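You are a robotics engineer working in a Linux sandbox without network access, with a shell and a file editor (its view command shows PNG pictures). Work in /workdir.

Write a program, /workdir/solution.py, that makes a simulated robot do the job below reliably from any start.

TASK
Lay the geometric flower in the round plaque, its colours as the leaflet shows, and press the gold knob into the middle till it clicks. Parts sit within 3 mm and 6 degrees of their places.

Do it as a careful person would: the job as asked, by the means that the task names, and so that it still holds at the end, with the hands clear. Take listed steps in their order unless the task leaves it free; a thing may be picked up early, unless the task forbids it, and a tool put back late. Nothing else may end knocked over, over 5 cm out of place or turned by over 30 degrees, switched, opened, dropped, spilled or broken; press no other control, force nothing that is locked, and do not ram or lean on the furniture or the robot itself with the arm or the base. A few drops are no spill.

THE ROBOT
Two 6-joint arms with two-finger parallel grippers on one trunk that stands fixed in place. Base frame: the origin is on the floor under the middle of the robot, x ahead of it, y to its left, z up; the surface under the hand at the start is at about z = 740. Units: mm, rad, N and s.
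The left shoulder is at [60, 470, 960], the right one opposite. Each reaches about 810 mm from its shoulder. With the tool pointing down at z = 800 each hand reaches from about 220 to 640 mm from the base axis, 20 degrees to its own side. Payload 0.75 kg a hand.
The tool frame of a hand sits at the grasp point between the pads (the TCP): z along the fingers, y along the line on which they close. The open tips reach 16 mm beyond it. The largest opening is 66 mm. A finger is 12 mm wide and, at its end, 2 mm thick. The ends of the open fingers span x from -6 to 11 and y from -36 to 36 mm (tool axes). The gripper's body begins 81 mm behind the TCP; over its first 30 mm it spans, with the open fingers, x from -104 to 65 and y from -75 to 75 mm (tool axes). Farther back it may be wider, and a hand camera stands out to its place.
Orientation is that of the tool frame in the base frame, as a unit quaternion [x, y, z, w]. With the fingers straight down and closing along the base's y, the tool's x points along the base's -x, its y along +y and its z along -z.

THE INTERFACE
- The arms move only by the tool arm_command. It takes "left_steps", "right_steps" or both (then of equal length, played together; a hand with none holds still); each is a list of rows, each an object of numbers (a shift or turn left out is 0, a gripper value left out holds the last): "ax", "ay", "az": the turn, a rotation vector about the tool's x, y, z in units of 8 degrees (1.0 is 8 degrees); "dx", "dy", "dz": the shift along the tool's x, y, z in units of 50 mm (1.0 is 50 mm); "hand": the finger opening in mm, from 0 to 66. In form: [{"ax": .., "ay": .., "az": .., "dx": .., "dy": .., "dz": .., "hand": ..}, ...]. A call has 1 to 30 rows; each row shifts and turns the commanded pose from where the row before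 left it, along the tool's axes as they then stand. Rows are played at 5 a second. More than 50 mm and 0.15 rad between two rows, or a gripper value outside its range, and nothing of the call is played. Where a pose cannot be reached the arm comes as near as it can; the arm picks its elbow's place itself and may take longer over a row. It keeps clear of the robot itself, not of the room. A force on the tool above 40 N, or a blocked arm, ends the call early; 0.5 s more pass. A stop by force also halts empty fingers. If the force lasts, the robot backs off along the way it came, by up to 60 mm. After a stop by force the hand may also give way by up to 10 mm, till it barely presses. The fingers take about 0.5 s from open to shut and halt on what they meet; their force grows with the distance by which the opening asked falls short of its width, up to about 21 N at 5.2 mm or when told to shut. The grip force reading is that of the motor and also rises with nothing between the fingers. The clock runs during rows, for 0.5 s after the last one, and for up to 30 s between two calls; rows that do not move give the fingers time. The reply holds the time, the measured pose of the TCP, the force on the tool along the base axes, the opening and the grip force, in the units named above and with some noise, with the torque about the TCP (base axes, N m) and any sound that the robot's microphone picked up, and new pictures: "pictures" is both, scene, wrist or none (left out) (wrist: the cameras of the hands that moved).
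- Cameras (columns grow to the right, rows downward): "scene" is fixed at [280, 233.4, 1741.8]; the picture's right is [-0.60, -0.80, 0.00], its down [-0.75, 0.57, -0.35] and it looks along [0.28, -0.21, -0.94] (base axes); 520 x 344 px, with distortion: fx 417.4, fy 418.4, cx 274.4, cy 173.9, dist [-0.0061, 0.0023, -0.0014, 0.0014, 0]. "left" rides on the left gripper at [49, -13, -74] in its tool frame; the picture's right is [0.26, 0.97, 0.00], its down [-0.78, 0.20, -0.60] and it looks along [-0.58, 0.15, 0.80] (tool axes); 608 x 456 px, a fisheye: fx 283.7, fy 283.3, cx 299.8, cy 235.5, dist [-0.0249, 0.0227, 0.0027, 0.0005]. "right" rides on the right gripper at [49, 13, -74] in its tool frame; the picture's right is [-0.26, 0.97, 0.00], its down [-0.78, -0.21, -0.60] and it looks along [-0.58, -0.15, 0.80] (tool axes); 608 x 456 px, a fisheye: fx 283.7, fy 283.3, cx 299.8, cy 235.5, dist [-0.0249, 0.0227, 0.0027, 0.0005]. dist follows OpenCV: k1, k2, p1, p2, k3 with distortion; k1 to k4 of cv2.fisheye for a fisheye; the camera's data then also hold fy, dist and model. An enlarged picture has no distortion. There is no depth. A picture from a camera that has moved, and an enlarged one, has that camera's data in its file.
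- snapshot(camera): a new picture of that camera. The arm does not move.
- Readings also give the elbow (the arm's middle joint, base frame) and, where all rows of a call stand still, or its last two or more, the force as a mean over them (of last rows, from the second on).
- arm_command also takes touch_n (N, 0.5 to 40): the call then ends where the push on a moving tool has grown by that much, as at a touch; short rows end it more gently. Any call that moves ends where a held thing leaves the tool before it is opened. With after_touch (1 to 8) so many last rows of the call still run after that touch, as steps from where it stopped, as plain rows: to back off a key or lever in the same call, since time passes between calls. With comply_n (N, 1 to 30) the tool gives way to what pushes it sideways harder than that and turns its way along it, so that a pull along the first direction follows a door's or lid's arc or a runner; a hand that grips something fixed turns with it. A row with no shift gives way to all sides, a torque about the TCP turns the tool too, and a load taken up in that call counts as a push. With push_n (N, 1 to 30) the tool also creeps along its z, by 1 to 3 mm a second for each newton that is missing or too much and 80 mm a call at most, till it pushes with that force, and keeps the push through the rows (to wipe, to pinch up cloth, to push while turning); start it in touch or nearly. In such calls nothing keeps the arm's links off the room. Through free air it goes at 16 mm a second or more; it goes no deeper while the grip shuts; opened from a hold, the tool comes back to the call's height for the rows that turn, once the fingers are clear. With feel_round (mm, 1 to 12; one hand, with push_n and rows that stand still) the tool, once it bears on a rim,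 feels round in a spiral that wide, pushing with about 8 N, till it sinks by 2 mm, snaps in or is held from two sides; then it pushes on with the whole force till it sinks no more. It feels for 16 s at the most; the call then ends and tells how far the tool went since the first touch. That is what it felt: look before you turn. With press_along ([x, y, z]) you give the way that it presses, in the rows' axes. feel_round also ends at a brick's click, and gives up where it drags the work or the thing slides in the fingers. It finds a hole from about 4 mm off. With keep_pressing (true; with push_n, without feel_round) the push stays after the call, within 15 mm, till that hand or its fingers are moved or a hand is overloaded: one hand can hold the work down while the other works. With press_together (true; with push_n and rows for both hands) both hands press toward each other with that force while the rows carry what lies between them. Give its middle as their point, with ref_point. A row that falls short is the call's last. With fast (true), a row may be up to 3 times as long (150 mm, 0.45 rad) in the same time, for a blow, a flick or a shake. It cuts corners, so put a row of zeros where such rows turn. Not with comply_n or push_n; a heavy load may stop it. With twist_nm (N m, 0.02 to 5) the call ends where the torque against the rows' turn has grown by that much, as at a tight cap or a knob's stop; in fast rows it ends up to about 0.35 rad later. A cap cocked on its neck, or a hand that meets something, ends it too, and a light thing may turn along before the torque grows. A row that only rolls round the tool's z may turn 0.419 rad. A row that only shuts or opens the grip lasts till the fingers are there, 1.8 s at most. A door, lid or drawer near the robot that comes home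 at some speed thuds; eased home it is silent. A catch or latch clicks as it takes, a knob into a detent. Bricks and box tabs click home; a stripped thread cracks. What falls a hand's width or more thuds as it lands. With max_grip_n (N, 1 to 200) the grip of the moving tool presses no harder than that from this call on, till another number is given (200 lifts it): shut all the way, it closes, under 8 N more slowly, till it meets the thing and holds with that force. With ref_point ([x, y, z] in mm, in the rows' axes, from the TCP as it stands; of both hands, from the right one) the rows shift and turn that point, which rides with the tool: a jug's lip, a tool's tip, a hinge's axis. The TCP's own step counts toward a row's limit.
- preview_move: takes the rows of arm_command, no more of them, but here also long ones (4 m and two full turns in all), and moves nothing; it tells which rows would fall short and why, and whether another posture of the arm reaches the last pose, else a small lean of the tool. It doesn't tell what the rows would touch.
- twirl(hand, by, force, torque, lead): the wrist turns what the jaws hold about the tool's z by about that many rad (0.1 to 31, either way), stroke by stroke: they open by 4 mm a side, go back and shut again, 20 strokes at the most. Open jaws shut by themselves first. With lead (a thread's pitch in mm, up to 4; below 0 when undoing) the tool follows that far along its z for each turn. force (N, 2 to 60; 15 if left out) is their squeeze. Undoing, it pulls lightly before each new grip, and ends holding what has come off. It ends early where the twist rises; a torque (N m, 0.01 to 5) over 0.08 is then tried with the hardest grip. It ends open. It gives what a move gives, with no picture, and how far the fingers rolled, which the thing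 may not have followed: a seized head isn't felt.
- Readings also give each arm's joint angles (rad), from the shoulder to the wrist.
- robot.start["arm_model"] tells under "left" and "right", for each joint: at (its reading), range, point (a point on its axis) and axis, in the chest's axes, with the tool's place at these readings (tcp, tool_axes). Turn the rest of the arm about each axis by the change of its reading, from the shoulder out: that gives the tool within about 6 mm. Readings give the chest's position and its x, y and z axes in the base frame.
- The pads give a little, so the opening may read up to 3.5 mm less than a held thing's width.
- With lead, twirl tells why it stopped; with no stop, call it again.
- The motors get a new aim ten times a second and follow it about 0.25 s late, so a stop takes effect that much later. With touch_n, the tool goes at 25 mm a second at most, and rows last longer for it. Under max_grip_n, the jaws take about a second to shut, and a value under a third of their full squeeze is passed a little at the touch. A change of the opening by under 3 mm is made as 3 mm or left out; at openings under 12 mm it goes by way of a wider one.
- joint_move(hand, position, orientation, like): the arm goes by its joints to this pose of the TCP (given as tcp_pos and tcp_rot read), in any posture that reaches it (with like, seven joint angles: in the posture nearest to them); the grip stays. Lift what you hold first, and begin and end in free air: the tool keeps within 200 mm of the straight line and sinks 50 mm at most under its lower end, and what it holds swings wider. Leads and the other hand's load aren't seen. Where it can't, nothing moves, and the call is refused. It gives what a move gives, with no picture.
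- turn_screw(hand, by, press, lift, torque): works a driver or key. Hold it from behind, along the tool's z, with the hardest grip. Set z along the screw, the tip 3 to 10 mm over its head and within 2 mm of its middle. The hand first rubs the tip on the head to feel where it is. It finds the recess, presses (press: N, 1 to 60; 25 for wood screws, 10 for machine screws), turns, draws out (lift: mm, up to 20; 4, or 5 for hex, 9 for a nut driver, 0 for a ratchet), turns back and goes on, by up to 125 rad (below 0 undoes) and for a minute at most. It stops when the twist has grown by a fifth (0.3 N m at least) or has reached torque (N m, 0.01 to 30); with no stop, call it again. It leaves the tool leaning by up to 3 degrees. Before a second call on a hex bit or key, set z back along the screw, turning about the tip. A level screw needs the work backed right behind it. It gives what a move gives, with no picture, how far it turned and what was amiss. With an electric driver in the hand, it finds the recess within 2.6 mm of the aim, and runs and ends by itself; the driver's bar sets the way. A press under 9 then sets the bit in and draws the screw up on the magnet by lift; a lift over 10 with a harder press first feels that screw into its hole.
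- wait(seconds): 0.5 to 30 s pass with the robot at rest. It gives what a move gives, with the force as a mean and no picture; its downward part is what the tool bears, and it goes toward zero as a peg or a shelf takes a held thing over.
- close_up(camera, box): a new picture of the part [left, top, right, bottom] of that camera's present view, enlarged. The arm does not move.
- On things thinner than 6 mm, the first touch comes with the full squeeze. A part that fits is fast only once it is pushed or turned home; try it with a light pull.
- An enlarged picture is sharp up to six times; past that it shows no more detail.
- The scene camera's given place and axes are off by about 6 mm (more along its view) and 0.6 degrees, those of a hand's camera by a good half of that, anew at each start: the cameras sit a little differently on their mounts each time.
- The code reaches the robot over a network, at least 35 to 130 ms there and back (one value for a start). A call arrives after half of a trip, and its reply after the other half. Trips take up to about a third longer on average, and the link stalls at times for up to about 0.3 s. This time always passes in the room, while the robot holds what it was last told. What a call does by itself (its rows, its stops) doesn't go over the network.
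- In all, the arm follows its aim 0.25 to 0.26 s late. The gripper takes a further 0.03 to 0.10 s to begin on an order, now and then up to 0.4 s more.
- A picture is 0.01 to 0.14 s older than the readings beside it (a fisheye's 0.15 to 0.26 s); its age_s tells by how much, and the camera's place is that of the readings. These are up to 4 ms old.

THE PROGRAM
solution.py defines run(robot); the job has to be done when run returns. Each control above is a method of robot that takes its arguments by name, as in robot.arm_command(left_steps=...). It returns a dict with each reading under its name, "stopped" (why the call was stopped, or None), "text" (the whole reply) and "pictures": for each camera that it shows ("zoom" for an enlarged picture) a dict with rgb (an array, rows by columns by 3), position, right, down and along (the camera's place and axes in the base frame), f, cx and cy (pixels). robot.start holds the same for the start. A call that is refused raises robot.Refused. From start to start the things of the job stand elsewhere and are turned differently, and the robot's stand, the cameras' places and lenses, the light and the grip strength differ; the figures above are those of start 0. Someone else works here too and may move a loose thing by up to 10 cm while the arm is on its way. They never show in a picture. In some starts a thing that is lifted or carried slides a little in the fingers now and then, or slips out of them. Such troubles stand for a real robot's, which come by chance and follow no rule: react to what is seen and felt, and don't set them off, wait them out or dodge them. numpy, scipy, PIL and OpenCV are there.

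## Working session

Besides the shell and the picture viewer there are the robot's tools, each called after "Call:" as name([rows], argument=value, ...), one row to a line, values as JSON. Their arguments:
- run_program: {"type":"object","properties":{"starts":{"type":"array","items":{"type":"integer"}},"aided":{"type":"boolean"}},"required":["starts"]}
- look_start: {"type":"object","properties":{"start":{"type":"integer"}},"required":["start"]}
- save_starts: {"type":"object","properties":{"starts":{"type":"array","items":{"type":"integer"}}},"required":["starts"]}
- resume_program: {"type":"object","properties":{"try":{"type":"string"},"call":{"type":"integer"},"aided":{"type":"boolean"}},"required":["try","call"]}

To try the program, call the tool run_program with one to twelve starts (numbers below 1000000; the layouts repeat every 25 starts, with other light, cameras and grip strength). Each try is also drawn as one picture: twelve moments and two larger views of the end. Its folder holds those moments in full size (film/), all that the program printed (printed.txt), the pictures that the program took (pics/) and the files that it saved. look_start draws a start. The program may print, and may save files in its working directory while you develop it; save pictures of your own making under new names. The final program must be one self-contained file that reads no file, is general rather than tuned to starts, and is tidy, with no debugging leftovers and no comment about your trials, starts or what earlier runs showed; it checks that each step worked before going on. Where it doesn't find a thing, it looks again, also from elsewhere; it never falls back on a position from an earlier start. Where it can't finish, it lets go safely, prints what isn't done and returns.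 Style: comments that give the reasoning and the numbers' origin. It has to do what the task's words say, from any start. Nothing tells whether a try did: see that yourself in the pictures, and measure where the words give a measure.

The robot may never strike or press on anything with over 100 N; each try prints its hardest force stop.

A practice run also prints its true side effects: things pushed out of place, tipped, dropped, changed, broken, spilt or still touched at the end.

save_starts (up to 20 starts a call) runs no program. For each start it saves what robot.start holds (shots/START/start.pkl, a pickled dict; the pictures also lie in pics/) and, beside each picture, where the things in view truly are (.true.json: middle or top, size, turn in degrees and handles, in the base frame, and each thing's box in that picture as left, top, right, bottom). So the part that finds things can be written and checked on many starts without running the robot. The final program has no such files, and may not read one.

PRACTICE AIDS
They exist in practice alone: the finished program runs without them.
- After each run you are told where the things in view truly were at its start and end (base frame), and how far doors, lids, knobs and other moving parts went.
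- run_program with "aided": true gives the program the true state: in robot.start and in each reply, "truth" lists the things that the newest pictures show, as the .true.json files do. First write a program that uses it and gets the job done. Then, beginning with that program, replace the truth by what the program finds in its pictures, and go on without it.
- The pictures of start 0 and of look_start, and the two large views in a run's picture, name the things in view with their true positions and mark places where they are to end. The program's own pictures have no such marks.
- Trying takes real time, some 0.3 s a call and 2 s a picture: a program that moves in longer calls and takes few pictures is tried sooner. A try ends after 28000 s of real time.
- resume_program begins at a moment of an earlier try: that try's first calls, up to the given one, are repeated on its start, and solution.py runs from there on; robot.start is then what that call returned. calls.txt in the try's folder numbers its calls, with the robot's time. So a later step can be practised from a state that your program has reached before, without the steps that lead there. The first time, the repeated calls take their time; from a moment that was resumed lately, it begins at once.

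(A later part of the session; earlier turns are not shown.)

Call:
run_program(starts=[128,129,130,131,132,134,136,137,138,139,140,141])

```text
start 128: the program ran to its end; ended at 904 s after 576 calls; force stops 0; side effects: none; picture: runs/058_start128/film.png
truly, at the start (base frame, mm): round plaque middle [558.0, -5.0, 751.0], turned -90.0 degrees; yellow petal middle [463.0, 347.0, 754.0], turned -38.0 degrees; teal petal middle [478.0, 255.0, 754.0], turned -5.0 degrees; yellow petal middle [533.0, 342.0, 754.0], turned 108.0 degrees; teal petal middle [488.0, 165.0, 754.0], turned 14.0 degrees; yellow petal middle [583.0, 173.0, 754.0], turned -88.0 degrees; teal petal middle [586.0, 295.0, 754.0], turned -105.0 degrees; blue petal middle [669.0, -324.0, 753.0], turned 149.0 degrees; green petal middle [433.0, -377.0, 752.0], turned 98.0 degrees; blue petal middle [621.0, -190.0, 754.0], turned -158.0 degrees; green petal middle [496.0, -265.0, 754.0], turned 18.0 degrees; blue petal middle [582.0, -378.0, 752.0], turned 68.0 degrees; green petal middle [494.0, -172.0, 754.0], turned 22.0 degrees; gold knob middle [644.0, 362.0, 755.0], turned -53.0 degrees; slim petal board middle [548.0, 255.0, 743.0], turned -90.0 degrees; wide petal board middle [548.0, -265.0, 743.0], turned -90.0 degrees
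truly, at the end (base frame, mm): round plaque middle [546.0, -5.0, 751.0], turned -92.0 degrees; yellow petal middle [544.0, -57.0, 765.0], turned 88.0 degrees; teal petal middle [590.0, -32.0, 765.0], turned -33.0 degrees; yellow petal middle [591.0, 19.0, 765.0], turned 29.0 degrees; teal petal middle [500.0, -29.0, 765.0], turned -152.0 degrees; yellow petal middle [501.0, 22.0, 765.0], turned 148.0 degrees; teal petal middle [547.0, 47.0, 765.0], turned 88.0 degrees; blue petal middle [458.0, -3.0, 765.0], turned 178.0 degrees; green petal middle [633.0, -8.0, 765.0], turned -2.0 degrees; blue petal middle [588.0, -82.0, 765.0], turned -62.0 degrees; green petal middle [504.0, 71.0, 765.0], turned 118.0 degrees; blue petal middle [592.0, 69.0, 765.0], turned 58.0 degrees; green petal middle [500.0, -80.0, 765.0], turned -122.0 degrees; gold knob middle [546.0, -5.0, 767.0], turned 77.0 degrees; wide petal board middle [547.0, -265.0, 743.0], turned -90.0 degrees
Looking again: a teal petal is not where it was seen
The flower is laid and the knob has clicked.

start 129: the program ran to its end; ended at 927 s after 552 calls; force stops 0; side effects: none; picture: runs/058_start129/film.png
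truly, at the start (base frame, mm): round plaque middle [488.0, -53.0, 751.0], turned 1.0 degrees; yellow petal middle [478.0, 269.0, 754.0], turned 7.0 degrees; teal petal middle [478.0, 205.0, 754.0], turned -5.0 degrees; yellow petal middle [586.0, 310.0, 754.0], turned -110.0 degrees; teal petal middle [478.0, 141.0, 754.0], turned 3.0 degrees; yellow petal middle [569.0, 117.0, 754.0], turned -3.0 degrees; teal petal middle [551.0, 209.0, 754.0], turned -63.0 degrees; blue petal middle [503.0, -251.0, 754.0], turned 7.0 degrees; green petal middle [503.0, -315.0, 754.0], turned 175.0 degrees; blue petal middle [638.0, -247.0, 754.0], turned 44.0 degrees; green petal middle [670.0, -411.0, 753.0], turned 92.0 degrees; blue petal middle [581.0, -417.0, 754.0], turned -126.0 degrees; green petal middle [458.0, -404.0, 754.0], turned -71.0 degrees; gold knob middle [640.0, 108.0, 756.0], turned 145.0 degrees; slim petal board middle [548.0, 205.0, 743.0], turned -90.0 degrees; wide petal board middle [548.0, -315.0, 743.0], turned -90.0 degrees
truly, at the end (base frame, mm): round plaque middle [478.0, -51.0, 751.0], turned 0.0 degrees; yellow petal middle [451.0, -95.0, 765.0], turned -121.0 degrees; teal petal middle [503.0, -96.0, 765.0], turned -61.0 degrees; yellow petal middle [529.0, -51.0, 765.0], turned 1.0 degrees; teal petal middle [425.0, -50.0, 765.0], turned 1.0 degrees; yellow petal middle [452.0, -5.0, 765.0], turned 119.0 degrees; teal petal middle [504.0, -6.0, 765.0], turned 60.0 degrees; blue petal middle [553.0, -8.0, 765.0], turned 30.0 degrees; green petal middle [553.0, -95.0, 765.0], turned -30.0 degrees; blue petal middle [477.0, -138.0, 764.0], turned -90.0 degrees; green petal middle [401.0, -94.0, 765.0], turned -150.0 degrees; blue petal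 middle [401.0, -7.0, 765.0], turned 150.0 degrees; green petal middle [478.0, 37.0, 765.0], turned 90.0 degrees; gold knob middle [478.0, -51.0, 767.0], turned 130.0 degrees
The flower is laid and the knob has clicked.

start 130: the program ran to its end; ended at 861 s after 551 calls; force stops 0; side effects: none; picture: runs/058_start130/film.png
truly, at the start (base frame, mm): round plaque middle [558.0, -55.0, 751.0], turned -90.0 degrees; yellow petal middle [485.0, 189.0, 754.0], turned -106.0 degrees; teal petal middle [375.0, 299.0, 748.0], turned 86.0 degrees; yellow petal middle [658.0, 314.0, 752.0], turned -176.0 degrees; teal petal middle [486.0, 132.0, 754.0], turned 6.0 degrees; yellow petal middle [656.0, 113.0, 754.0], turned -154.0 degrees; teal petal middle [556.0, 310.0, 752.0], turned 3.0 degrees; blue petal middle [478.0, -231.0, 754.0], turned -62.0 degrees; green petal middle [479.0, -321.0, 754.0], turned -174.0 degrees; blue petal middle [556.0, -233.0, 754.0], turned 0.0 degrees; green petal middle [461.0, -409.0, 754.0], turned -84.0 degrees; blue petal middle [655.0, -388.0, 754.0], turned 34.0 degrees; green petal middle [589.0, -315.0, 754.0], turned 4.0 degrees; gold knob middle [628.0, 240.0, 756.0], turned 52.0 degrees; wide petal board middle [548.0, -315.0, 743.0], turned -90.0 degrees; slim petal board middle [552.0, 200.0, 743.0], turned -87.0 degrees
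truly, at the end (base frame, mm): round plaque middle [547.0, -51.0, 751.0], turned -90.0 degrees; yellow petal middle [547.0, -103.0, 765.0], turned -91.0 degrees; teal petal middle [592.0, -76.0, 765.0], turned 150.0 degrees; yellow petal middle [591.0, -25.0, 765.0], turned -148.0 degrees; teal petal middle [546.0, 1.0, 765.0], turned -90.0 degrees; yellow petal middle [501.0, -25.0, 765.0], turned 150.0 degrees; teal petal middle [502.0, -77.0, 765.0], turned -149.0 degrees; blue petal middle [590.0, 25.0, 765.0], turned 60.0 degrees; green petal middle [502.0, 25.0, 765.0], turned 120.0 degrees; blue petal middle [591.0, -127.0, 765.0], turned -60.0 degrees; green petal middle [634.0, -51.0, 764.0], turned 0.0 degrees; blue petal middle [459.0, -52.0, 765.0], turned -180.0 degrees; green petal middle [503.0, -128.0, 765.0], turned -120.0 degrees; gold knob middle [547.0, -51.0, 767.0], turned 45.0 degrees; wide petal board middle [548.0, -315.0, 743.0], turned -90.0 degrees
The flower is laid and the knob has clicked.

start 131: the program ran to its end; ended at 961 s after 589 calls; force stops 0; side effects: none; picture: runs/058_start131/film.png
truly, at the start (base frame, mm): round plaque middle [558.0, -5.0, 751.0], turned -90.0 degrees; yellow petal middle [478.0, 309.0, 754.0], turned -173.0 degrees; teal petal middle [470.0, 256.0, 754.0], turned -3.0 degrees; yellow petal middle [628.0, 327.0, 754.0], turned -23.0 degrees; teal petal middle [482.0, 183.0, 754.0], turned 104.0 degrees; yellow petal middle [613.0, 164.0, 754.0], turned 149.0 degrees; teal petal middle [556.0, 258.0, 754.0], turned 6.0 degrees; blue petal middle [506.0, -215.0, 754.0], turned -41.0 degrees; green petal middle [436.0, -375.0, 753.0], turned 72.0 degrees; blue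 petal middle [618.0, -183.0, 754.0], turned -150.0 degrees; green petal middle [537.0, -356.0, 754.0], turned -67.0 degrees; blue petal middle [624.0, -333.0, 754.0], turned -79.0 degrees; green petal middle [589.0, -265.0, 754.0], turned 4.0 degrees; gold knob middle [653.0, 270.0, 756.0], turned 68.0 degrees; wide petal board middle [548.0, -265.0, 743.0], turned -90.0 degrees; slim petal board middle [540.0, 258.0, 743.0], turned -88.0 degrees
truly, at the end (base frame, mm): round plaque middle [542.0, -4.0, 751.0], turned -90.0 degrees; yellow petal middle [541.0, -56.0, 765.0], turned -90.0 degrees; teal petal middle [586.0, -30.0, 765.0], turned -32.0 degrees; yellow petal middle [586.0, 22.0, 765.0], turned 31.0 degrees; teal petal middle [496.0, -30.0, 765.0], turned -149.0 degrees; yellow petal middle [496.0, 22.0, 765.0], turned 149.0 degrees; teal petal middle [542.0, 48.0, 765.0], turned -90.0 degrees; blue petal middle [585.0, -80.0, 765.0], turned -60.0 degrees; green petal middle [629.0, -4.0, 765.0], turned 0.0 degrees; blue petal middle [586.0, 72.0, 765.0], turned 60.0 degrees; green petal middle [498.0, 72.0, 765.0], turned 120.0 degrees; blue petal middle [455.0, -4.0, 765.0], turned 180.0 degrees; green petal middle [497.0, -80.0, 765.0], turned -120.0 degrees; gold knob middle [542.0, -4.0, 767.0], turned 56.0 degrees
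The flower is laid and the knob has clicked.

start 132: the program ran to its end; ended at 973 s after 620 calls; force stops 0; side effects: none; picture: runs/058_start132/film.png
truly, at the start (base frame, mm): round plaque middle [558.0, -5.0, 751.0], turned -90.0 degrees; yellow petal middle [478.0, 319.0, 754.0], turned 7.0 degrees; teal petal middle [478.0, 255.0, 754.0], turned -5.0 degrees; yellow petal middle [661.0, 365.0, 753.0], turned 116.0 degrees; teal petal middle [478.0, 191.0, 754.0], turned 3.0 degrees; yellow petal middle [544.0, 189.0, 754.0], turned 107.0 degrees; teal petal middle [564.0, 255.0, 754.0], turned 4.0 degrees; blue petal middle [456.0, -203.0, 754.0], turned -29.0 degrees; green petal middle [611.0, -367.0, 754.0], turned -67.0 degrees; blue petal middle [566.0, -179.0, 754.0], turned 108.0 degrees; green petal middle [441.0, -329.0, 754.0], turned 173.0 degrees; blue petal middle [670.0, -238.0, 753.0], turned -79.0 degrees; green petal middle [605.0, -287.0, 754.0], turned 104.0 degrees; gold knob middle [599.0, 201.0, 756.0], turned 11.0 degrees; wide petal board middle [548.0, -265.0, 743.0], turned -90.0 degrees; slim petal board middle [548.0, 255.0, 743.0], turned -90.0 degrees
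truly, at the end (base frame, mm): round plaque middle [541.0, -6.0, 751.0], turned -92.0 degrees; yellow petal middle [539.0, -58.0, 765.0], turned 88.0 degrees; teal petal middle [585.0, -33.0, 765.0], turned 147.0 degrees; yellow petal middle [496.0, 21.0, 765.0], turned -33.0 degrees; teal petal middle [495.0, -30.0, 765.0], turned -152.0 degrees; yellow petal middle [586.0, 19.0, 765.0], turned 30.0 degrees; teal petal middle [542.0, 46.0, 765.0], turned -92.0 degrees; blue petal middle [583.0, -82.0, 765.0], turned -62.0 degrees; green petal middle [499.0, 71.0, 765.0], turned 118.0 degrees; blue petal middle [587.0, 69.0, 765.0], turned 58.0 degrees; green petal middle [628.0, -8.0, 765.0], turned -2.0 degrees; blue petal middle [454.0, -4.0, 765.0], turned 178.0 degrees; green petal middle [495.0, -80.0, 765.0], turned -122.0 degrees; gold knob middle [541.0, -6.0, 767.0], turned 1.0 degrees; wide petal board middle [548.0, -265.0, 743.0], turned -90.0 degrees
The flower is laid and the knob has clicked.

start 134: the program ran to its end; ended at 862 s after 560 calls; force stops 0; side effects: none; picture: runs/058_start134/film.png
truly, at the start (base frame, mm): round plaque middle [558.0, 45.0, 751.0], turned -90.0 degrees; yellow petal middle [472.0, 364.0, 754.0], turned 10.0 degrees; teal petal middle [476.0, 300.0, 754.0], turned -2.0 degrees; yellow petal middle [563.0, 247.0, 754.0], turned 121.0 degrees; teal petal middle [479.0, 236.0, 754.0], turned 6.0 degrees; yellow petal middle [634.0, 303.0, 754.0], turned 126.0 degrees; teal petal middle [553.0, 353.0, 754.0], turned 93.0 degrees; blue petal middle [659.0, -330.0, 752.0], turned 105.0 degrees; green petal middle [530.0, -250.0, 754.0], turned -168.0 degrees; blue petal middle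 [594.0, -175.0, 754.0], turned 134.0 degrees; green petal middle [509.0, -128.0, 754.0], turned -55.0 degrees; blue petal middle [420.0, -315.0, 752.0], turned 4.0 degrees; green petal middle [628.0, -250.0, 754.0], turned 162.0 degrees; gold knob middle [627.0, 416.0, 754.0], turned 67.0 degrees; slim petal board middle [546.0, 304.0, 743.0], turned -87.0 degrees; wide petal board middle [548.0, -215.0, 743.0], turned -90.0 degrees
truly, at the end (base frame, mm): round plaque middle [552.0, 44.0, 751.0], turned -88.0 degrees; yellow petal middle [552.0, -8.0, 765.0], turned -88.0 degrees; teal petal middle [596.0, 19.0, 765.0], turned -30.0 degrees; yellow petal middle [595.0, 71.0, 765.0], turned 32.0 degrees; teal petal middle [506.0, 16.0, 765.0], turned -148.0 degrees; yellow petal middle [505.0, 69.0, 764.0], turned -29.0 degrees; teal petal middle [550.0, 96.0, 765.0], turned -88.0 degrees; blue petal middle [593.0, 121.0, 765.0], turned 62.0 degrees; green petal middle [638.0, 46.0, 765.0], turned 2.0 degrees; blue petal middle [463.0, 41.0, 765.0], turned -178.0 degrees; green petal middle [505.0, 118.0, 765.0], turned 122.0 degrees; blue petal middle [597.0, -30.0, 765.0], turned -58.0 degrees; green petal middle [509.0, -34.0, 765.0], turned -118.0 degrees; gold knob middle [552.0, 44.0, 767.0], turned 39.0 degrees; slim petal board middle [546.0, 304.0, 743.0], turned -87.0 degrees
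The flower is laid and the knob has clicked.

start 136: the program ran to its end; ended at 943 s after 593 calls; force stops 0; side effects: none; picture: runs/058_start136/film.png
truly, at the start (base frame, mm): round plaque middle [561.0, -17.0, 751.0], turned -92.0 degrees; yellow petal middle [478.0, 319.0, 754.0], turned 7.0 degrees; teal petal middle [478.0, 255.0, 754.0], turned -5.0 degrees; yellow petal middle [624.0, 295.0, 754.0], turned -179.0 degrees; teal petal middle [386.0, 347.0, 748.0], turned -65.0 degrees; yellow petal middle [519.0, 204.0, 754.0], turned 156.0 degrees; teal petal middle [564.0, 255.0, 754.0], turned 4.0 degrees; blue petal middle [571.0, -349.0, 754.0], turned 90.0 degrees; green petal middle [501.0, -288.0, 754.0], turned -107.0 degrees; blue petal middle [657.0, -242.0, 754.0], turned 113.0 degrees; green petal middle [421.0, -345.0, 752.0], turned 68.0 degrees; blue petal middle [499.0, -369.0, 754.0], turned -90.0 degrees; green petal middle [678.0, -334.0, 752.0], turned 131.0 degrees; gold knob middle [645.0, 205.0, 756.0], turned -97.0 degrees; wide petal board middle [549.0, -266.0, 743.0], turned -91.0 degrees; slim petal board middle [548.0, 255.0, 743.0], turned -90.0 degrees
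truly, at the end (base frame, mm): round plaque middle [541.0, -18.0, 751.0], turned -96.0 degrees; yellow petal middle [535.0, -69.0, 765.0], turned -96.0 degrees; teal petal middle [493.0, -38.0, 765.0], turned 24.0 degrees; yellow petal middle [498.0, 13.0, 765.0], turned 143.0 degrees; teal petal middle [582.0, -48.0, 765.0], turned 142.0 degrees; yellow petal middle [588.0, 3.0, 765.0], turned -155.0 degrees; teal petal middle [546.0, 34.0, 765.0], turned -96.0 degrees; blue petal middle [576.0, -97.0, 765.0], turned -66.0 degrees; green petal middle [505.0, 62.0, 765.0], turned 114.0 degrees; blue petal middle [593.0, 53.0, 765.0], turned 54.0 degrees; green petal middle [489.0, -88.0, 765.0], turned -126.0 degrees; blue petal middle [454.0, -8.0, 765.0], turned 174.0 degrees; green petal middle [627.0, -27.0, 765.0], turned -6.0 degrees; gold knob middle [541.0, -18.0, 767.0], turned -93.0 degrees; wide petal board middle [549.0, -266.0, 743.0], turned -91.0 degrees
The flower is laid and the knob has clicked.

start 137: the program ran to its end; ended at 989 s after 636 calls; force stops 0; side effects: none; picture: runs/058_start137/film.png
truly, at the start (base frame, mm): round plaque middle [558.0, 8.0, 751.0], turned -86.0 degrees; yellow petal middle [475.0, 322.0, 754.0], turned 11.0 degrees; teal petal middle [479.0, 258.0, 754.0], turned -1.0 degrees; yellow petal middle [560.0, 328.0, 754.0], turned -4.0 degrees; teal petal middle [483.0, 195.0, 754.0], turned 7.0 degrees; yellow petal middle [593.0, 186.0, 754.0], turned -10.0 degrees; teal petal middle [565.0, 264.0, 754.0], turned 8.0 degrees; blue petal middle [508.0, -221.0, 754.0], turned 14.0 degrees; green petal middle [515.0, -285.0, 754.0], turned -178.0 degrees; blue petal middle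 [665.0, -177.0, 754.0], turned -40.0 degrees; green petal middle [483.0, -359.0, 754.0], turned -155.0 degrees; blue petal middle [670.0, -291.0, 754.0], turned 94.0 degrees; green petal middle [591.0, -220.0, 754.0], turned -78.0 degrees; gold knob middle [657.0, 337.0, 756.0], turned 126.0 degrees
truly, at the end (base frame, mm): round plaque middle [550.0, 9.0, 751.0], turned -84.0 degrees; yellow petal middle [554.0, -42.0, 765.0], turned -85.0 degrees; teal petal middle [596.0, -12.0, 765.0], turned -25.0 degrees; yellow petal middle [591.0, 39.0, 765.0], turned 37.0 degrees; teal petal middle [507.0, -21.0, 765.0], turned -144.0 degrees; yellow petal middle [501.0, 31.0, 765.0], turned -25.0 degrees; teal petal middle [544.0, 61.0, 765.0], turned -85.0 degrees; blue petal middle [600.0, -61.0, 765.0], turned -54.0 degrees; green petal middle [498.0, 81.0, 765.0], turned 126.0 degrees; blue petal middle [585.0, 89.0, 765.0], turned 66.0 degrees; green petal middle [636.0, 18.0, 764.0], turned 6.0 degrees; blue petal middle [461.0, 0.0, 765.0], turned -174.0 degrees; green petal middle [512.0, -71.0, 765.0], turned -114.0 degrees; gold knob middle [550.0, 9.0, 767.0], turned 42.0 degrees; slim petal board middle [549.0, 263.0, 743.0], turned -86.0 degrees; wide petal board middle [559.0, -280.0, 743.0], turned -83.0 degrees
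The flower is laid and the knob has clicked.

start 138: the program ran to its end; ended at 839 s after 555 calls; force stops 0; side effects: none; picture: runs/058_start138/film.png
truly, at the start (base frame, mm): round plaque middle [516.0, -12.0, 751.0], turned -94.0 degrees; yellow petal middle [399.0, 354.0, 748.0], turned -169.0 degrees; teal petal middle [478.0, 255.0, 754.0], turned -5.0 degrees; yellow petal middle [572.0, 171.0, 754.0], turned 146.0 degrees; teal petal middle [478.0, 191.0, 754.0], turned 3.0 degrees; yellow petal middle [633.0, 290.0, 754.0], turned -95.0 degrees; teal petal middle [564.0, 255.0, 754.0], turned 4.0 degrees; blue petal middle [503.0, -201.0, 754.0], turned 7.0 degrees; green petal middle [503.0, -265.0, 754.0], turned 175.0 degrees; blue petal middle [479.0, -330.0, 754.0], turned 84.0 degrees; green petal middle [664.0, -346.0, 754.0], turned 123.0 degrees; blue petal middle [580.0, -300.0, 754.0], turned 94.0 degrees; green petal middle [623.0, -219.0, 754.0], turned 71.0 degrees; gold knob middle [651.0, 169.0, 756.0], turned 65.0 degrees; wide petal board middle [548.0, -265.0, 743.0], turned -90.0 degrees
truly, at the end (base frame, mm): round plaque middle [505.0, -12.0, 751.0], turned -95.0 degrees; yellow petal middle [500.0, -63.0, 765.0], turned 85.0 degrees; teal petal middle [547.0, -41.0, 765.0], turned -36.0 degrees; yellow petal middle [552.0, 10.0, 765.0], turned -155.0 degrees; teal petal middle [457.0, -33.0, 765.0], turned 26.0 degrees; yellow petal middle [462.0, 18.0, 765.0], turned 144.0 degrees; teal petal middle [510.0, 41.0, 765.0], turned -96.0 degrees; blue petal middle [541.0, -92.0, 765.0], turned -65.0 degrees; green petal middle [468.0, 68.0, 765.0], turned 115.0 degrees; blue petal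 middle [417.0, -4.0, 765.0], turned 175.0 degrees; green petal middle [454.0, -83.0, 764.0], turned -127.0 degrees; blue petal middle [556.0, 60.0, 765.0], turned 55.0 degrees; green petal middle [592.0, -20.0, 765.0], turned -5.0 degrees; gold knob middle [505.0, -12.0, 767.0], turned 43.0 degrees; wide petal board middle [548.0, -265.0, 743.0], turned -90.0 degrees
The flower is laid and the knob has clicked.

start 139: the program ran to its end; ended at 978 s after 620 calls; force stops 0; side effects: none; picture: runs/058_start139/film.png
truly, at the start (base frame, mm): round plaque middle [547.0, 45.0, 751.0], turned -90.0 degrees; yellow petal middle [478.0, 369.0, 754.0], turned 7.0 degrees; teal petal middle [478.0, 305.0, 754.0], turned -5.0 degrees; yellow petal middle [645.0, 351.0, 754.0], turned 167.0 degrees; teal petal middle [478.0, 241.0, 754.0], turned 3.0 degrees; yellow petal middle [585.0, 252.0, 754.0], turned -130.0 degrees; teal petal middle [633.0, 415.0, 752.0], turned -138.0 degrees; blue petal middle [505.0, -140.0, 754.0], turned -58.0 degrees; green petal middle [508.0, -227.0, 754.0], turned -178.0 degrees; blue petal middle [650.0, -161.0, 754.0], turned -56.0 degrees; green petal middle [452.0, -292.0, 754.0], turned 0.0 degrees; blue petal middle [563.0, -293.0, 754.0], turned 54.0 degrees; green petal middle [671.0, -286.0, 754.0], turned 114.0 degrees; gold knob middle [673.0, 274.0, 754.0], turned 165.0 degrees; wide petal board middle [552.0, -221.0, 743.0], turned -83.0 degrees; slim petal board middle [548.0, 305.0, 743.0], turned -90.0 degrees
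truly, at the end (base frame, mm): round plaque middle [538.0, 45.0, 751.0], turned -90.0 degrees; yellow petal middle [538.0, -7.0, 765.0], turned 90.0 degrees; teal petal middle [582.0, 19.0, 765.0], turned -31.0 degrees; yellow petal middle [492.0, 71.0, 764.0], turned 150.0 degrees; teal petal middle [492.0, 19.0, 765.0], turned -149.0 degrees; yellow petal middle [582.0, 71.0, 765.0], turned -149.0 degrees; teal petal middle [537.0, 97.0, 765.0], turned 90.0 degrees; blue petal middle [450.0, 44.0, 765.0], turned -180.0 degrees; green petal middle [493.0, 121.0, 765.0], turned 120.0 degrees; blue petal middle [581.0, 120.0, 765.0], turned 60.0 degrees; green petal middle [625.0, 45.0, 765.0], turned 0.0 degrees; blue petal middle [582.0, -31.0, 765.0], turned -60.0 degrees; green petal middle [494.0, -31.0, 765.0], turned -120.0 degrees; gold knob middle [538.0, 45.0, 767.0], turned 161.0 degrees; slim petal board middle [548.0, 305.0, 743.0], turned -90.0 degrees
The flower is laid and the knob has clicked.

start 140: the program ran to its end; ended at 893 s after 573 calls; force stops 0; side effects: none; picture: runs/058_start140/film.png
truly, at the start (base frame, mm): round plaque middle [540.0, 0.0, 751.0], turned 175.0 degrees; yellow petal middle [478.0, 319.0, 754.0], turned 7.0 degrees; teal petal middle [478.0, 255.0, 754.0], turned -5.0 degrees; yellow petal middle [579.0, 303.0, 754.0], turned -41.0 degrees; teal petal middle [478.0, 191.0, 754.0], turned 3.0 degrees; yellow petal middle [564.0, 191.0, 754.0], turned -2.0 degrees; teal petal middle [639.0, 320.0, 754.0], turned 80.0 degrees; blue petal middle [512.0, -197.0, 754.0], turned 120.0 degrees; green petal middle [497.0, -267.0, 754.0], turned 175.0 degrees; blue petal middle [587.0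, -371.0, 754.0], turned -141.0 degrees; green petal middle [461.0, -361.0, 754.0], turned -150.0 degrees; blue petal middle [660.0, -221.0, 754.0], turned -11.0 degrees; green petal middle [583.0, -267.0, 754.0], turned 4.0 degrees; gold knob middle [632.0, 201.0, 756.0], turned 34.0 degrees; wide petal board middle [542.0, -267.0, 743.0], turned -90.0 degrees; slim petal board middle [548.0, 255.0, 743.0], turned -90.0 degrees
truly, at the end (base frame, mm): round plaque middle [528.0, 0.0, 751.0], turned 175.0 degrees; yellow petal middle [549.0, -48.0, 765.0], turned -65.0 degrees; teal petal middle [579.0, -5.0, 765.0], turned 175.0 degrees; yellow petal middle [557.0, 42.0, 765.0], turned 56.0 degrees; teal petal middle [497.0, -43.0, 765.0], turned -125.0 degrees; yellow petal middle [475.0, 4.0, 765.0], turned -5.0 degrees; teal petal middle [505.0, 47.0, 765.0], turned -65.0 degrees; blue petal middle [599.0, -50.0, 765.0], turned -35.0 degrees; green petal middle [455.0, 49.0, 765.0], turned 145.0 degrees; blue petal middle [535.0, 87.0, 765.0], turned 85.0 degrees; green petal middle [606.0, 36.0, 765.0], turned 25.0 degrees; blue petal middle [448.0, -38.0, 765.0], turned -155.0 degrees; green petal middle [519.0, -88.0, 765.0], turned -95.0 degrees; gold knob middle [528.0, 0.0, 767.0], turned 9.0 degrees
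The flower is laid and the knob has clicked.

start 141: the program ran to its end; ended at 930 s after 578 calls; force stops 0; side effects: none; picture: runs/058_start141/film.png
truly, at the start (base frame, mm): round plaque middle [543.0, -48.0, 751.0], turned -88.0 degrees; yellow petal middle [387.0, 326.0, 748.0], turned 123.0 degrees; teal petal middle [478.0, 205.0, 754.0], turned -5.0 degrees; yellow petal middle [481.0, 310.0, 753.0], turned 170.0 degrees; teal petal middle [478.0, 141.0, 754.0], turned 3.0 degrees; yellow petal middle [577.0, 152.0, 754.0], turned -26.0 degrees; teal petal middle [564.0, 205.0, 754.0], turned 4.0 degrees; blue petal middle [512.0, -284.0, 754.0], turned 88.0 degrees; green petal middle [673.0, -272.0, 753.0], turned -179.0 degrees; blue petal middle [460.0, -254.0, 754.0], turned -86.0 degrees; green petal middle [421.0, -370.0, 753.0], turned -25.0 degrees; blue petal middle [543.0, -356.0, 754.0], turned -20.0 degrees; green petal middle [675.0, -407.0, 752.0], turned 120.0 degrees; gold knob middle [659.0, 213.0, 756.0], turned 108.0 degrees; wide petal board middle [548.0, -315.0, 743.0], turned -90.0 degrees; slim petal board middle [548.0, 205.0, 743.0], turned -90.0 degrees
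truly, at the end (base frame, mm): round plaque middle [528.0, -49.0, 751.0], turned -89.0 degrees; yellow petal middle [528.0, -100.0, 765.0], turned -90.0 degrees; teal petal middle [572.0, -73.0, 765.0], turned -29.0 degrees; yellow petal middle [571.0, -22.0, 765.0], turned -148.0 degrees; teal petal middle [483.0, -75.0, 765.0], turned -149.0 degrees; yellow petal middle [481.0, -23.0, 765.0], turned -29.0 degrees; teal petal middle [526.0, 4.0, 765.0], turned -89.0 degrees; blue petal middle [572.0, -123.0, 765.0], turned -59.0 degrees; green petal middle [484.0, -125.0, 765.0], turned -119.0 degrees; blue petal middle [570.0, 29.0, 765.0], turned 61.0 degrees; green petal middle [482.0, 27.0, 765.0], turned 121.0 degrees; blue petal middle [440.0, -49.0, 765.0], turned -179.0 degrees; green petal middle [614.0, -47.0, 765.0], turned 1.0 degrees; gold knob middle [528.0, -49.0, 767.0], turned 35.0 degrees; wide petal board middle [547.0, -315.0, 743.0], turned -90.0 degrees
The flower is laid and the knob has clicked.
```

```bash
cd /workdir; ls runs/058_start128 runs/058_start128/film; tail -3 runs/058_start128/calls.txt | cut -c1-200; grep -l -r "truly" runs/058_start128 | head
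```

```text
runs/058_start128:
calls.txt
film
film.png
pics
printed.txt
solution.py

runs/058_start128/film:
00_0s.png
01_42s.png
02_87s.png
03_154s.png
04_222s.png
05_349s.png
06_445s.png
07_552s.png
08_686s.png
09_816s.png
10_836s.png
11_904s.png
574 903.2 s close_up
575 903.3 s close_up
576 903.9 s close_up
runs/058_start128/solution.py
```

View /workdir/runs/058_start136/film.png

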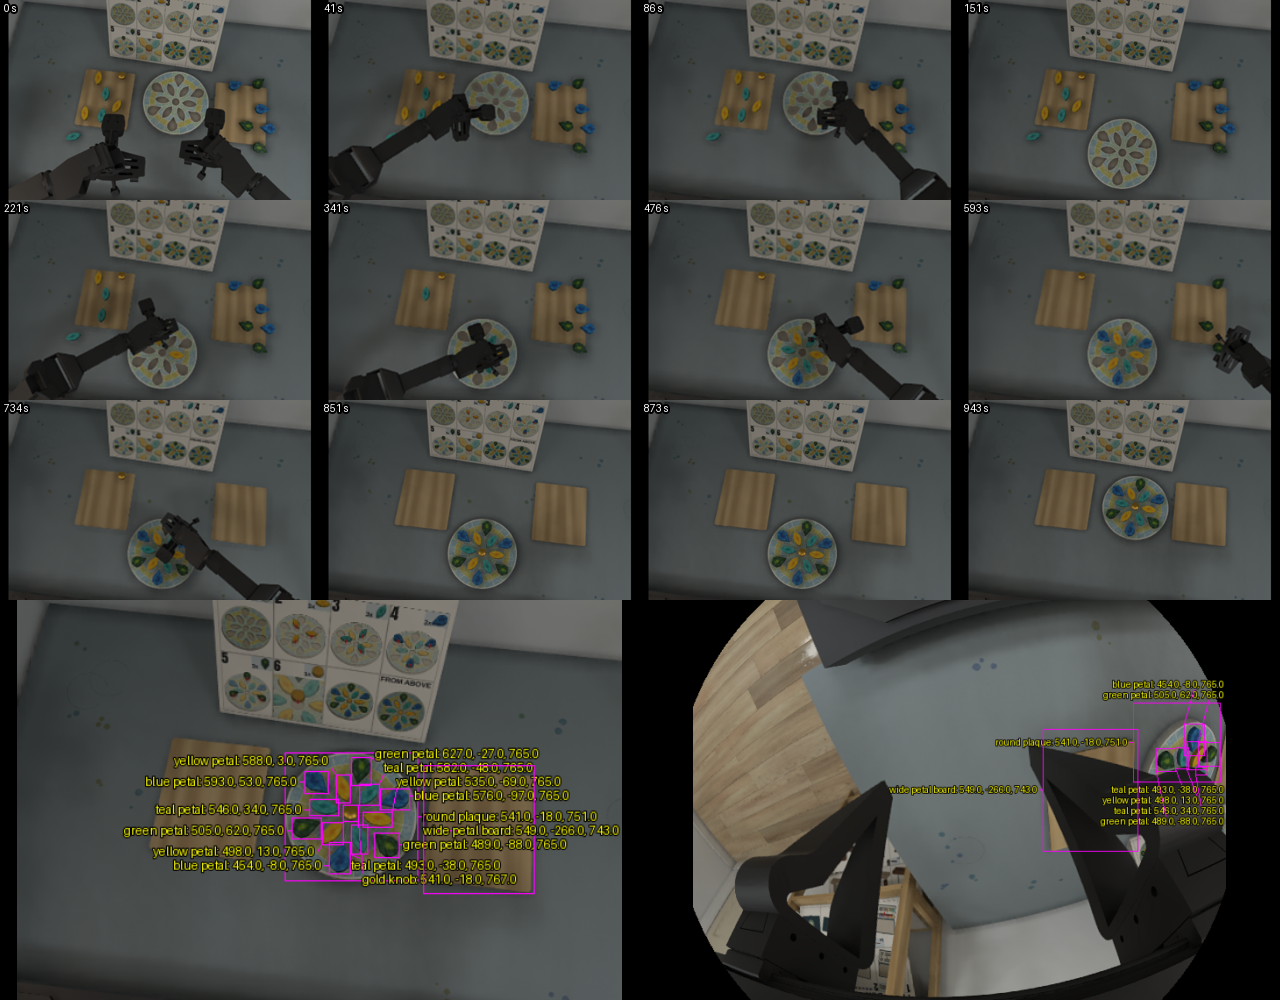

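```bash
cd /workdir/dev; cat > chk.py <<'E'
import sys, numpy as np, math
# rows: start | plaque start x y turn | plaque end x y turn | 12 petals (colour x y z turn) | knob x y z
def wrap(a,p): return (a+p/2)%p-p/2
for line in open(sys.argv[1]):
    f=[s.split() for s in line.split('|')]
    s=f[0][0]; p0=np.float64(f[1]); p=np.float64(f[2]); worst=[0,0]; zs=[]; used=set()
    for c,x,y,z,t in (f[3][k:k+5] for k in range(0,60,5)):
        x,y,z,t=map(float,(x,y,z,t)); base={'y':0,'t':60,'b':30,'g':90}[c]; r=52 if c in 'yt' else 87.5
        k=min(range(3),key=lambda k:math.hypot(x-p[0]-r*math.cos(math.radians(p[2]+base+120*k)),y-p[1]-r*math.sin(math.radians(p[2]+base+120*k))))
        a=p[2]+base+120*k; used.add((c,k))
        d=math.hypot(x-p[0]-r*math.cos(math.radians(a)),y-p[1]-r*math.sin(math.radians(a)))
        worst=[max(worst[0],d),max(worst[1],abs(wrap(t-a,180 if c in 'yt' else 360)))]; zs.append(z)
    k=np.float64(f[4])
    print(s,'pockets',len(used),'worst %.1f mm %.0f deg'%tuple(worst),'z',min(zs),max(zs),'knob off %.1f z %.0f'%(np.hypot(*(k[:2]-p[:2])),k[2]),'plaque moved %.0f mm %.0f deg'%(np.hypot(*(p[:2]-p0[:2])),wrap(p[2]-p0[2],360)))
E
cat > e058.txt <<'E'
128|558 -5 -90|546 -5 -92|y 544 -57 765 88 t 590 -32 765 -33 y 591 19 765 29 t 500 -29 765 -152 y 501 22 765 148 t 547 47 765 88 b 458 -3 765 178 g 633 -8 765 -2 b 588 -82 765 -62 g 504 71 765 118 b 592 69 765 58 g 500 -80 765 -122|546 -5 767
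129|488 -53 1|478 -51 0|y 451 -95 765 -121 t 503 -96 765 -61 y 529 -51 765 1 t 425 -50 765 1 y 452 -5 765 119 t 504 -6 765 60 b 553 -8 765 30 g 553 -95 765 -30 b 477 -138 764 -90 g 401 -94 765 -150 b 401 -7 765 150 g 478 37 765 90|478 -51 767
130|558 -55 -90|547 -51 -90|y 547 -103 765 -91 t 592 -76 765 150 y 591 -25 765 -148 t 546 1 765 -90 y 501 -25 765 150 t 502 -77 765 -149 b 590 25 765 60 g 502 25 765 120 b 591 -127 765 -60 g 634 -51 764 0 b 459 -52 765 -180 g 503 -128 765 -120|547 -51 767
131|558 -5 -90|542 -4 -90|y 541 -56 765 -90 t 586 -30 765 -32 y 586 22 765 31 t 496 -30 765 -149 y 496 22 765 149 t 542 48 765 -90 b 585 -80 765 -60 g 629 -4 765 0 b 586 72 765 60 g 498 72 765 120 b 455 -4 765 180 g 497 -80 765 -120|542 -4 767
132|558 -5 -90|541 -6 -92|y 539 -58 765 88 t 585 -33 765 147 y 496 21 765 -33 t 495 -30 765 -152 y 586 19 765 30 t 542 46 765 -92 b 583 -82 765 -62 g 499 71 765 118 b 587 69 765 58 g 628 -8 765 -2 b 454 -4 765 178 g 495 -80 765 -122|541 -6 767
134|558 45 -90|552 44 -88|y 552 -8 765 -88 t 596 19 765 -30 y 595 71 765 32 t 506 16 765 -148 y 505 69 764 -29 t 550 96 765 -88 b 593 121 765 62 g 638 46 765 2 b 463 41 765 -178 g 505 118 765 122 b 597 -30 765 -58 g 509 -34 765 -118|552 44 767
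136|561 -17 -92|541 -18 -96|y 535 -69 765 -96 t 493 -38 765 24 y 498 13 765 143 t 582 -48 765 142 y 588 3 765 -155 t 546 34 765 -96 b 576 -97 765 -66 g 505 62 765 114 b 593 53 765 54 g 489 -88 765 -126 b 454 -8 765 174 g 627 -27 765 -6|541 -18 767
137|558 8 -86|550 9 -84|y 554 -42 765 -85 t 596 -12 765 -25 y 591 39 765 37 t 507 -21 765 -144 y 501 31 765 -25 t 544 61 765 -85 b 600 -61 765 -54 g 498 81 765 126 b 585 89 765 66 g 636 18 764 6 b 461 0 765 -174 g 512 -71 765 -114|550 9 767
138|516 -12 -94|505 -12 -95|y 500 -63 765 85 t 547 -41 765 -36 y 552 10 765 -155 t 457 -33 765 26 y 462 18 765 144 t 510 41 765 -96 b 541 -92 765 -65 g 468 68 765 115 b 417 -4 765 175 g 454 -83 764 -127 b 556 60 765 55 g 592 -20 765 -5|505 -12 767
139|547 45 -90|538 45 -90|y 538 -7 765 90 t 582 19 765 -31 y 492 71 764 150 t 492 19 765 -149 y 582 71 765 -149 t 537 97 765 90 b 450 44 765 -180 g 493 121 765 120 b 581 120 765 60 g 625 45 765 0 b 582 -31 765 -60 g 494 -31 765 -120|538 45 767
140|540 0 175|528 0 175|y 549 -48 765 -65 t 579 -5 765 175 y 557 42 765 56 t 497 -43 765 -125 y 475 4 765 -5 t 505 47 765 -65 b 599 -50 765 -35 g 455 49 765 145 b 535 87 765 85 g 606 36 765 25 b 448 -38 765 -155 g 519 -88 765 -95|528 0 767
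141|543 -48 -88|528 -49 -89|y 528 -100 765 -90 t 572 -73 765 -29 y 571 -22 765 -148 t 483 -75 765 -149 y 481 -23 765 -29 t 526 4 765 -89 b 572 -123 765 -59 g 484 -125 765 -119 b 570 29 765 61 g 482 27 765 121 b 440 -49 765 -179 g 614 -47 765 1|528 -49 767
E
python3 chk.py e058.txt
```

```text
128 pockets 12 worst 1.6 mm 1 deg z 765.0 765.0 knob off 0.0 z 767 plaque moved 12 mm -2 deg
129 pockets 12 worst 1.4 mm 1 deg z 764.0 765.0 knob off 0.0 z 767 plaque moved 10 mm -1 deg
130 pockets 12 worst 1.3 mm 2 deg z 764.0 765.0 knob off 0.0 z 767 plaque moved 12 mm 0 deg
131 pockets 12 worst 1.3 mm 2 deg z 765.0 765.0 knob off 0.0 z 767 plaque moved 16 mm 0 deg
132 pockets 12 worst 1.6 mm 2 deg z 765.0 765.0 knob off 0.0 z 767 plaque moved 17 mm -2 deg
134 pockets 12 worst 2.1 mm 2 deg z 764.0 765.0 knob off 0.0 z 767 plaque moved 6 mm 2 deg
136 pockets 12 worst 1.3 mm 2 deg z 765.0 765.0 knob off 0.0 z 767 plaque moved 20 mm -4 deg
137 pockets 12 worst 2.4 mm 1 deg z 764.0 765.0 knob off 0.0 z 767 plaque moved 8 mm 2 deg
138 pockets 12 worst 1.3 mm 2 deg z 764.0 765.0 knob off 0.0 z 767 plaque moved 11 mm -1 deg
139 pockets 12 worst 1.3 mm 1 deg z 764.0 765.0 knob off 0.0 z 767 plaque moved 9 mm 0 deg
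140 pockets 12 worst 1.8 mm 1 deg z 765.0 765.0 knob off 0.0 z 767 plaque moved 12 mm 0 deg
141 pockets 12 worst 1.9 mm 1 deg z 765.0 765.0 knob off 0.0 z 767 plaque moved 15 mm -1 deg
```

```bash
cd /workdir/dev; cat src/30_plaque.py
```

```text
def peak_offsets(response, steps):
    """Place, height and index of each row's highest peak; the place is refined by a parabola."""
    rows = np.arange(len(response))
    k = np.clip(response.argmax(1), 1, len(steps) - 2)
    a, b, c = (response[rows, k + d] for d in (-1, 0, 1))
    fine = np.clip(0.5 * (a - c) / np.minimum(a - 2 * b + c, -1e-9), -1, 1)
    return steps[k] + fine * (steps[1] - steps[0]), b, k


def solve_pose(picture, pose, points, tangents, seen, weights, slack, prior=None):
    """Gauss-Newton steps that lay model edges on the pixels where they were seen.

    Misses are reckoned in mm at the thing and count less and less beyond slack. prior(pose) gives
    further rows (jacobian, residual) for a shift and a turn about the pose's origin.
    """
    for _ in range(4):
        x = pose(points)
        uv = picture.pixels(x)
        t = picture.pixels(x + 0.1 * tangents @ pose.R.T) - uv
        n = np.c_[t[:, 1], -t[:, 0]] / (np.linalg.norm(t, axis=1, keepdims=True) + 1e-9)
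        g = np.stack([((picture.pixels(x + 0.01 * e) - uv) * n).sum(1) * 100 for e in np.eye(3)], 1)
        scale = np.linalg.norm(g, axis=1) + 1e-9
        miss = ((seen - uv) * n).sum(1) / scale
        jac = np.c_[g, np.cross(x - pose.p, g)] / scale[:, None]
        w = weights / (1 + (miss / slack) ** 2) ** 2
        h = jac.T @ (jac * w[:, None]) + np.diag([1e-3] * 3 + [1.0] * 3)
        b = jac.T @ (w * miss)
        if prior:
            pj, pr = prior(pose)
            h, b = h + pj.T @ pj, b + pj.T @ pr
        step = np.linalg.solve(h, b)
        pose = Pose(turn(step[3:]) @ pose.R, pose.p + step[:3])
    return pose, miss


def plaque_edges():
    """Sample points with tangents: pocket rims (dark to white), then the middles of the mosaic's grout lines."""
    rims, lines = [], []
    for outline, place in POCKETS:
        corners = place(lifted(outline))
        for a, b in zip(corners, np.roll(corners, -1, 0)):
            rims += [(p, unit(b - a)) for p in along_edge(a, b, 3.5, 1.8)]
    # The grout runs in 24 rays and three rings; these are the stretches that keep clear of pockets and crossings.
    for k in range(24):
        ray = level(k * SIXTH / 4)
        spans = {0: [(84, 96), (103, 117)], 2: [(26, 52)]}.get(k % 4, [(62, 75), (82, 96), (103, 117)])
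        for start, end in spans:
            lines += [(p, ray) for p in along_edge(ray * start, ray * end, 4, 0)]
    for k in range(6):
        for radius, degrees in ((78.5, (7, 10, 13)), (99.45, (3, 6, 9, 12)), (55.1, (20, 24))):
            for a in k * SIXTH + np.radians(np.r_[degrees, -np.array(degrees)]):
                lines.append((radius * level(a), level(a + math.pi / 2)))
    both = np.array(rims + lines)
    return both[:, 0], both[:, 1], np.arange(len(both)) >= len(rims)


PLAQUE_POINTS, PLAQUE_TANGENTS, IS_GROUT = plaque_edges()


def fit_plaque(picture, pose, reaches):
    """Pose of the plaque's top in the camera's frame, and the number of edge points that agree.

    Each round looks for the edges within a shorter reach. White grout is bright in all three channels
    and every tile is dark in one, so the darkest channel shows the lines best.
    """
    white = picture.rgb.min(2).astype(np.float32)
    normals = np.cross(PLAQUE_TANGENTS, EZ)
    pitch, pad = 0.15, 10

    def at(k):
        return profile[:, pad + k:profile.shape[1] - pad + k]

    for reach in reaches:
        steps = pitch * np.arange(-int(reach / pitch) - pad, int(reach / pitch) + pad + 1)
        profile = picture.sample(white, pose(PLAQUE_POINTS[:, None] + normals[:, None] * steps[:, None]))
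        profile = cv2.GaussianBlur(profile, (13, 1), 1.7)
        # A line is under 2 mm wide: bright within 3 steps of its middle, and equally dark 9 steps to each side.
        ridge = at(0) + (at(3) + at(-3)) / 2 - at(9) - at(-9) - abs(at(9) - at(-9)) / 2
        response = np.where(IS_GROUT[:, None], ridge / 2, at(2) - at(-2))
        offset, strength, k = peak_offsets(response, steps[pad:-pad])
        crest = profile[np.arange(len(k)), k + pad + np.where(IS_GROUT, 0, 6)]
        bright = np.percentile(crest, 90) + 1
        good = (strength > 0.05 * bright) & (crest > 0.55 * bright)
        if good.sum() < 30:
            return pose, 0
        seen = picture.pixels(pose(PLAQUE_POINTS + normals * offset[:, None]))
        weights = good * np.where(IS_GROUT, 0.4, 1.0)  # the grout wavers, the rims are exact
        pose, miss = solve_pose(picture, pose, PLAQUE_POINTS, PLAQUE_TANGENTS, seen, weights, 0.1 + 0.4 * reach)
    pixel = np.linalg.norm(pose.p) / picture.focal[0]
    return pose, int((good & (abs(miss) < max(0.25, 0.4 * pixel))).sum())


def tile_features(rgb):
    """Blue-yellow, green and brightness, in logarithms, so that the light's strength drops out with the mean."""
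    r, g, b = np.moveaxis(np.log(rgb + 8), -1, 0)
    return np.stack([np.clip(b - r, -0.6, 0.4), 2 * np.clip(g - (r + b) / 2, -0.1, 0.25), 0.6 * (r + g + b) / 3], -1)


def mosaic(yaw, pitch, filled):
    """The mosaic from above, in its tiles' mean colours; filled pockets and their surroundings are left out."""
    half = int(PLAQUE_RADIUS / pitch)
    x, y = np.meshgrid(*[np.arange(-half, half + 1) * pitch] * 2)
    r, beside = np.hypot(x, y), abs(wrap(np.arctan2(y, x) - yaw, SIXTH)) > SIXTH / 4
    green, blue, olive, pocket = (100, 116, 100), (90, 105, 113), (112, 107, 66), (78, 72, 66)
    rgb = np.zeros(x.shape + (3,), np.uint8)
    rgb[:] = blue
    rgb[(r < 55) | ((r > 99) & beside)] = green
    rgb[(r > 78) & (r < 99)] = olive
    inside = (r < PLAQUE_RADIUS - 5).astype(np.uint8)
    for k, (outline, place) in enumerate(POCKETS):
        image, colour, margin = (inside, 0, 3) if k in filled else (rgb, pocket, 0)
        corners = (Pose.flat(0, 0, 0, yaw) @ place)(lifted(grown(outline, margin)))[:, :2] / pitch + half
        cv2.fillConvexPoly(image, np.round(corners * 16).astype(np.int32), colour, cv2.LINE_AA, 4)
    features = tile_features(cv2.GaussianBlur(rgb.astype(np.float32), (0, 0), 0.8))
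    return ((features - features[inside > 0].mean(0)) * inside[..., None]).astype(np.float32)


def search_plaque(picture, z, xs, ys, about, filled, pitch=2.5):
    """Best match of the drawn mosaic, with its middle in these ranges and its yaw within 30 degrees of about."""
    margin = np.array([-1, 1]) * (PLAQUE_RADIUS + pitch)
    view = TopView(picture, picture.pose.inv() @ Pose.flat(0, 0, z), xs + margin, ys + margin, pitch)
    # The dark arms and what lies outside the picture count neither for nor against a place.
    lit = (view.rgb.max(2) > 0.45 * np.percentile(view.rgb.max(2), 90)).astype(np.float32)[..., None]
    features = tile_features(view.rgb)
    total, weight = (cv2.GaussianBlur(image, (0, 0), 25 / pitch) for image in (features * lit, lit))
    features = (np.clip(features - total / (weight[..., None] + 1e-3), -0.3, 0.3) * lit).astype(np.float32)
    matches = []
    for yaw in about + np.arange(-7, 8) * SIXTH / 15:
        drawn = mosaic(yaw, pitch, filled)
        _, score, _, corner = cv2.minMaxLoc(cv2.matchTemplate(features, drawn, cv2.TM_CCORR))
        matches.append((score, *view.place(*np.add(corner, len(drawn) // 2)), z, yaw))
    return Pose.flat(*max(matches)[1:])


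# Of the model's 785 edge points, up to 70 agree with the mosaic by chance, and up to 100 at the best place of
# a search. Past the fingers and a held part, a hand's camera may show as few as 100 of them.
AGREE_LEAST, AGREE_SURE, AGREE_PLENTY = 80, 115, 220


def nearest_turn(plaque, yaw):
    """The same plaque pose, turned by sixths so that its yaw is nearest to this one."""
    return plaque @ Pose.flat(0, 0, 0, SIXTH * round(wrap(yaw - plaque.yaw) / SIXTH))


def flattened(plaque):
    return Pose.flat(*plaque.p[:2], PLAQUE_Z, plaque.yaw)


def see_plaque(picture, expected, spans, filled=()):
    """The plaque's pose as this picture has it, or None. It is sought within each span in turn; 0 means no search."""
    best, most = None, AGREE_LEAST
    for span in spans:
        guess, reaches = expected, (3, 2, 1.2, 0.8, 0.6)
        if span:
            xs, ys = (expected.p[k] + np.array([-span, span]) for k in (0, 1))
            guess = search_plaque(picture, expected.p[2], xs, ys, expected.yaw, filled)
            reaches = (5, 4, 4, 2.5, 1.5, 0.8, 0.6)
        pose, agree = fit_plaque(picture, picture.pose.inv() @ guess, reaches)
        found = picture.pose @ pose
        note('plaque', span, agree, f1(found.p - expected.p), f1(eul(expected.inv() @ found)))
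        # Before its calibration, a hand's camera may be off by over 10 degrees and by centimetres.
        is_likely = found.tilt < 0.25 and abs(found.p[2] - expected.p[2]) < 35
        if is_likely and agree >= max(most, AGREE_SURE if span else 0):
            best, most = nearest_turn(found, expected.yaw), agree
            if agree >= (AGREE_PLENTY if span else AGREE_SURE):
                break
    return best


def grout_white(picture, plaque):
    """What white looks like to this camera: the lightest 6 % of the mosaic are its grout."""
    rgb = TopView(picture, picture.pose.inv() @ plaque, (-85, 85), (-85, 85), 0.7).rgb.reshape(-1, 3)
    return rgb[rgb.min(1) >= np.percentile(rgb.min(1), 94)].mean(0)
```

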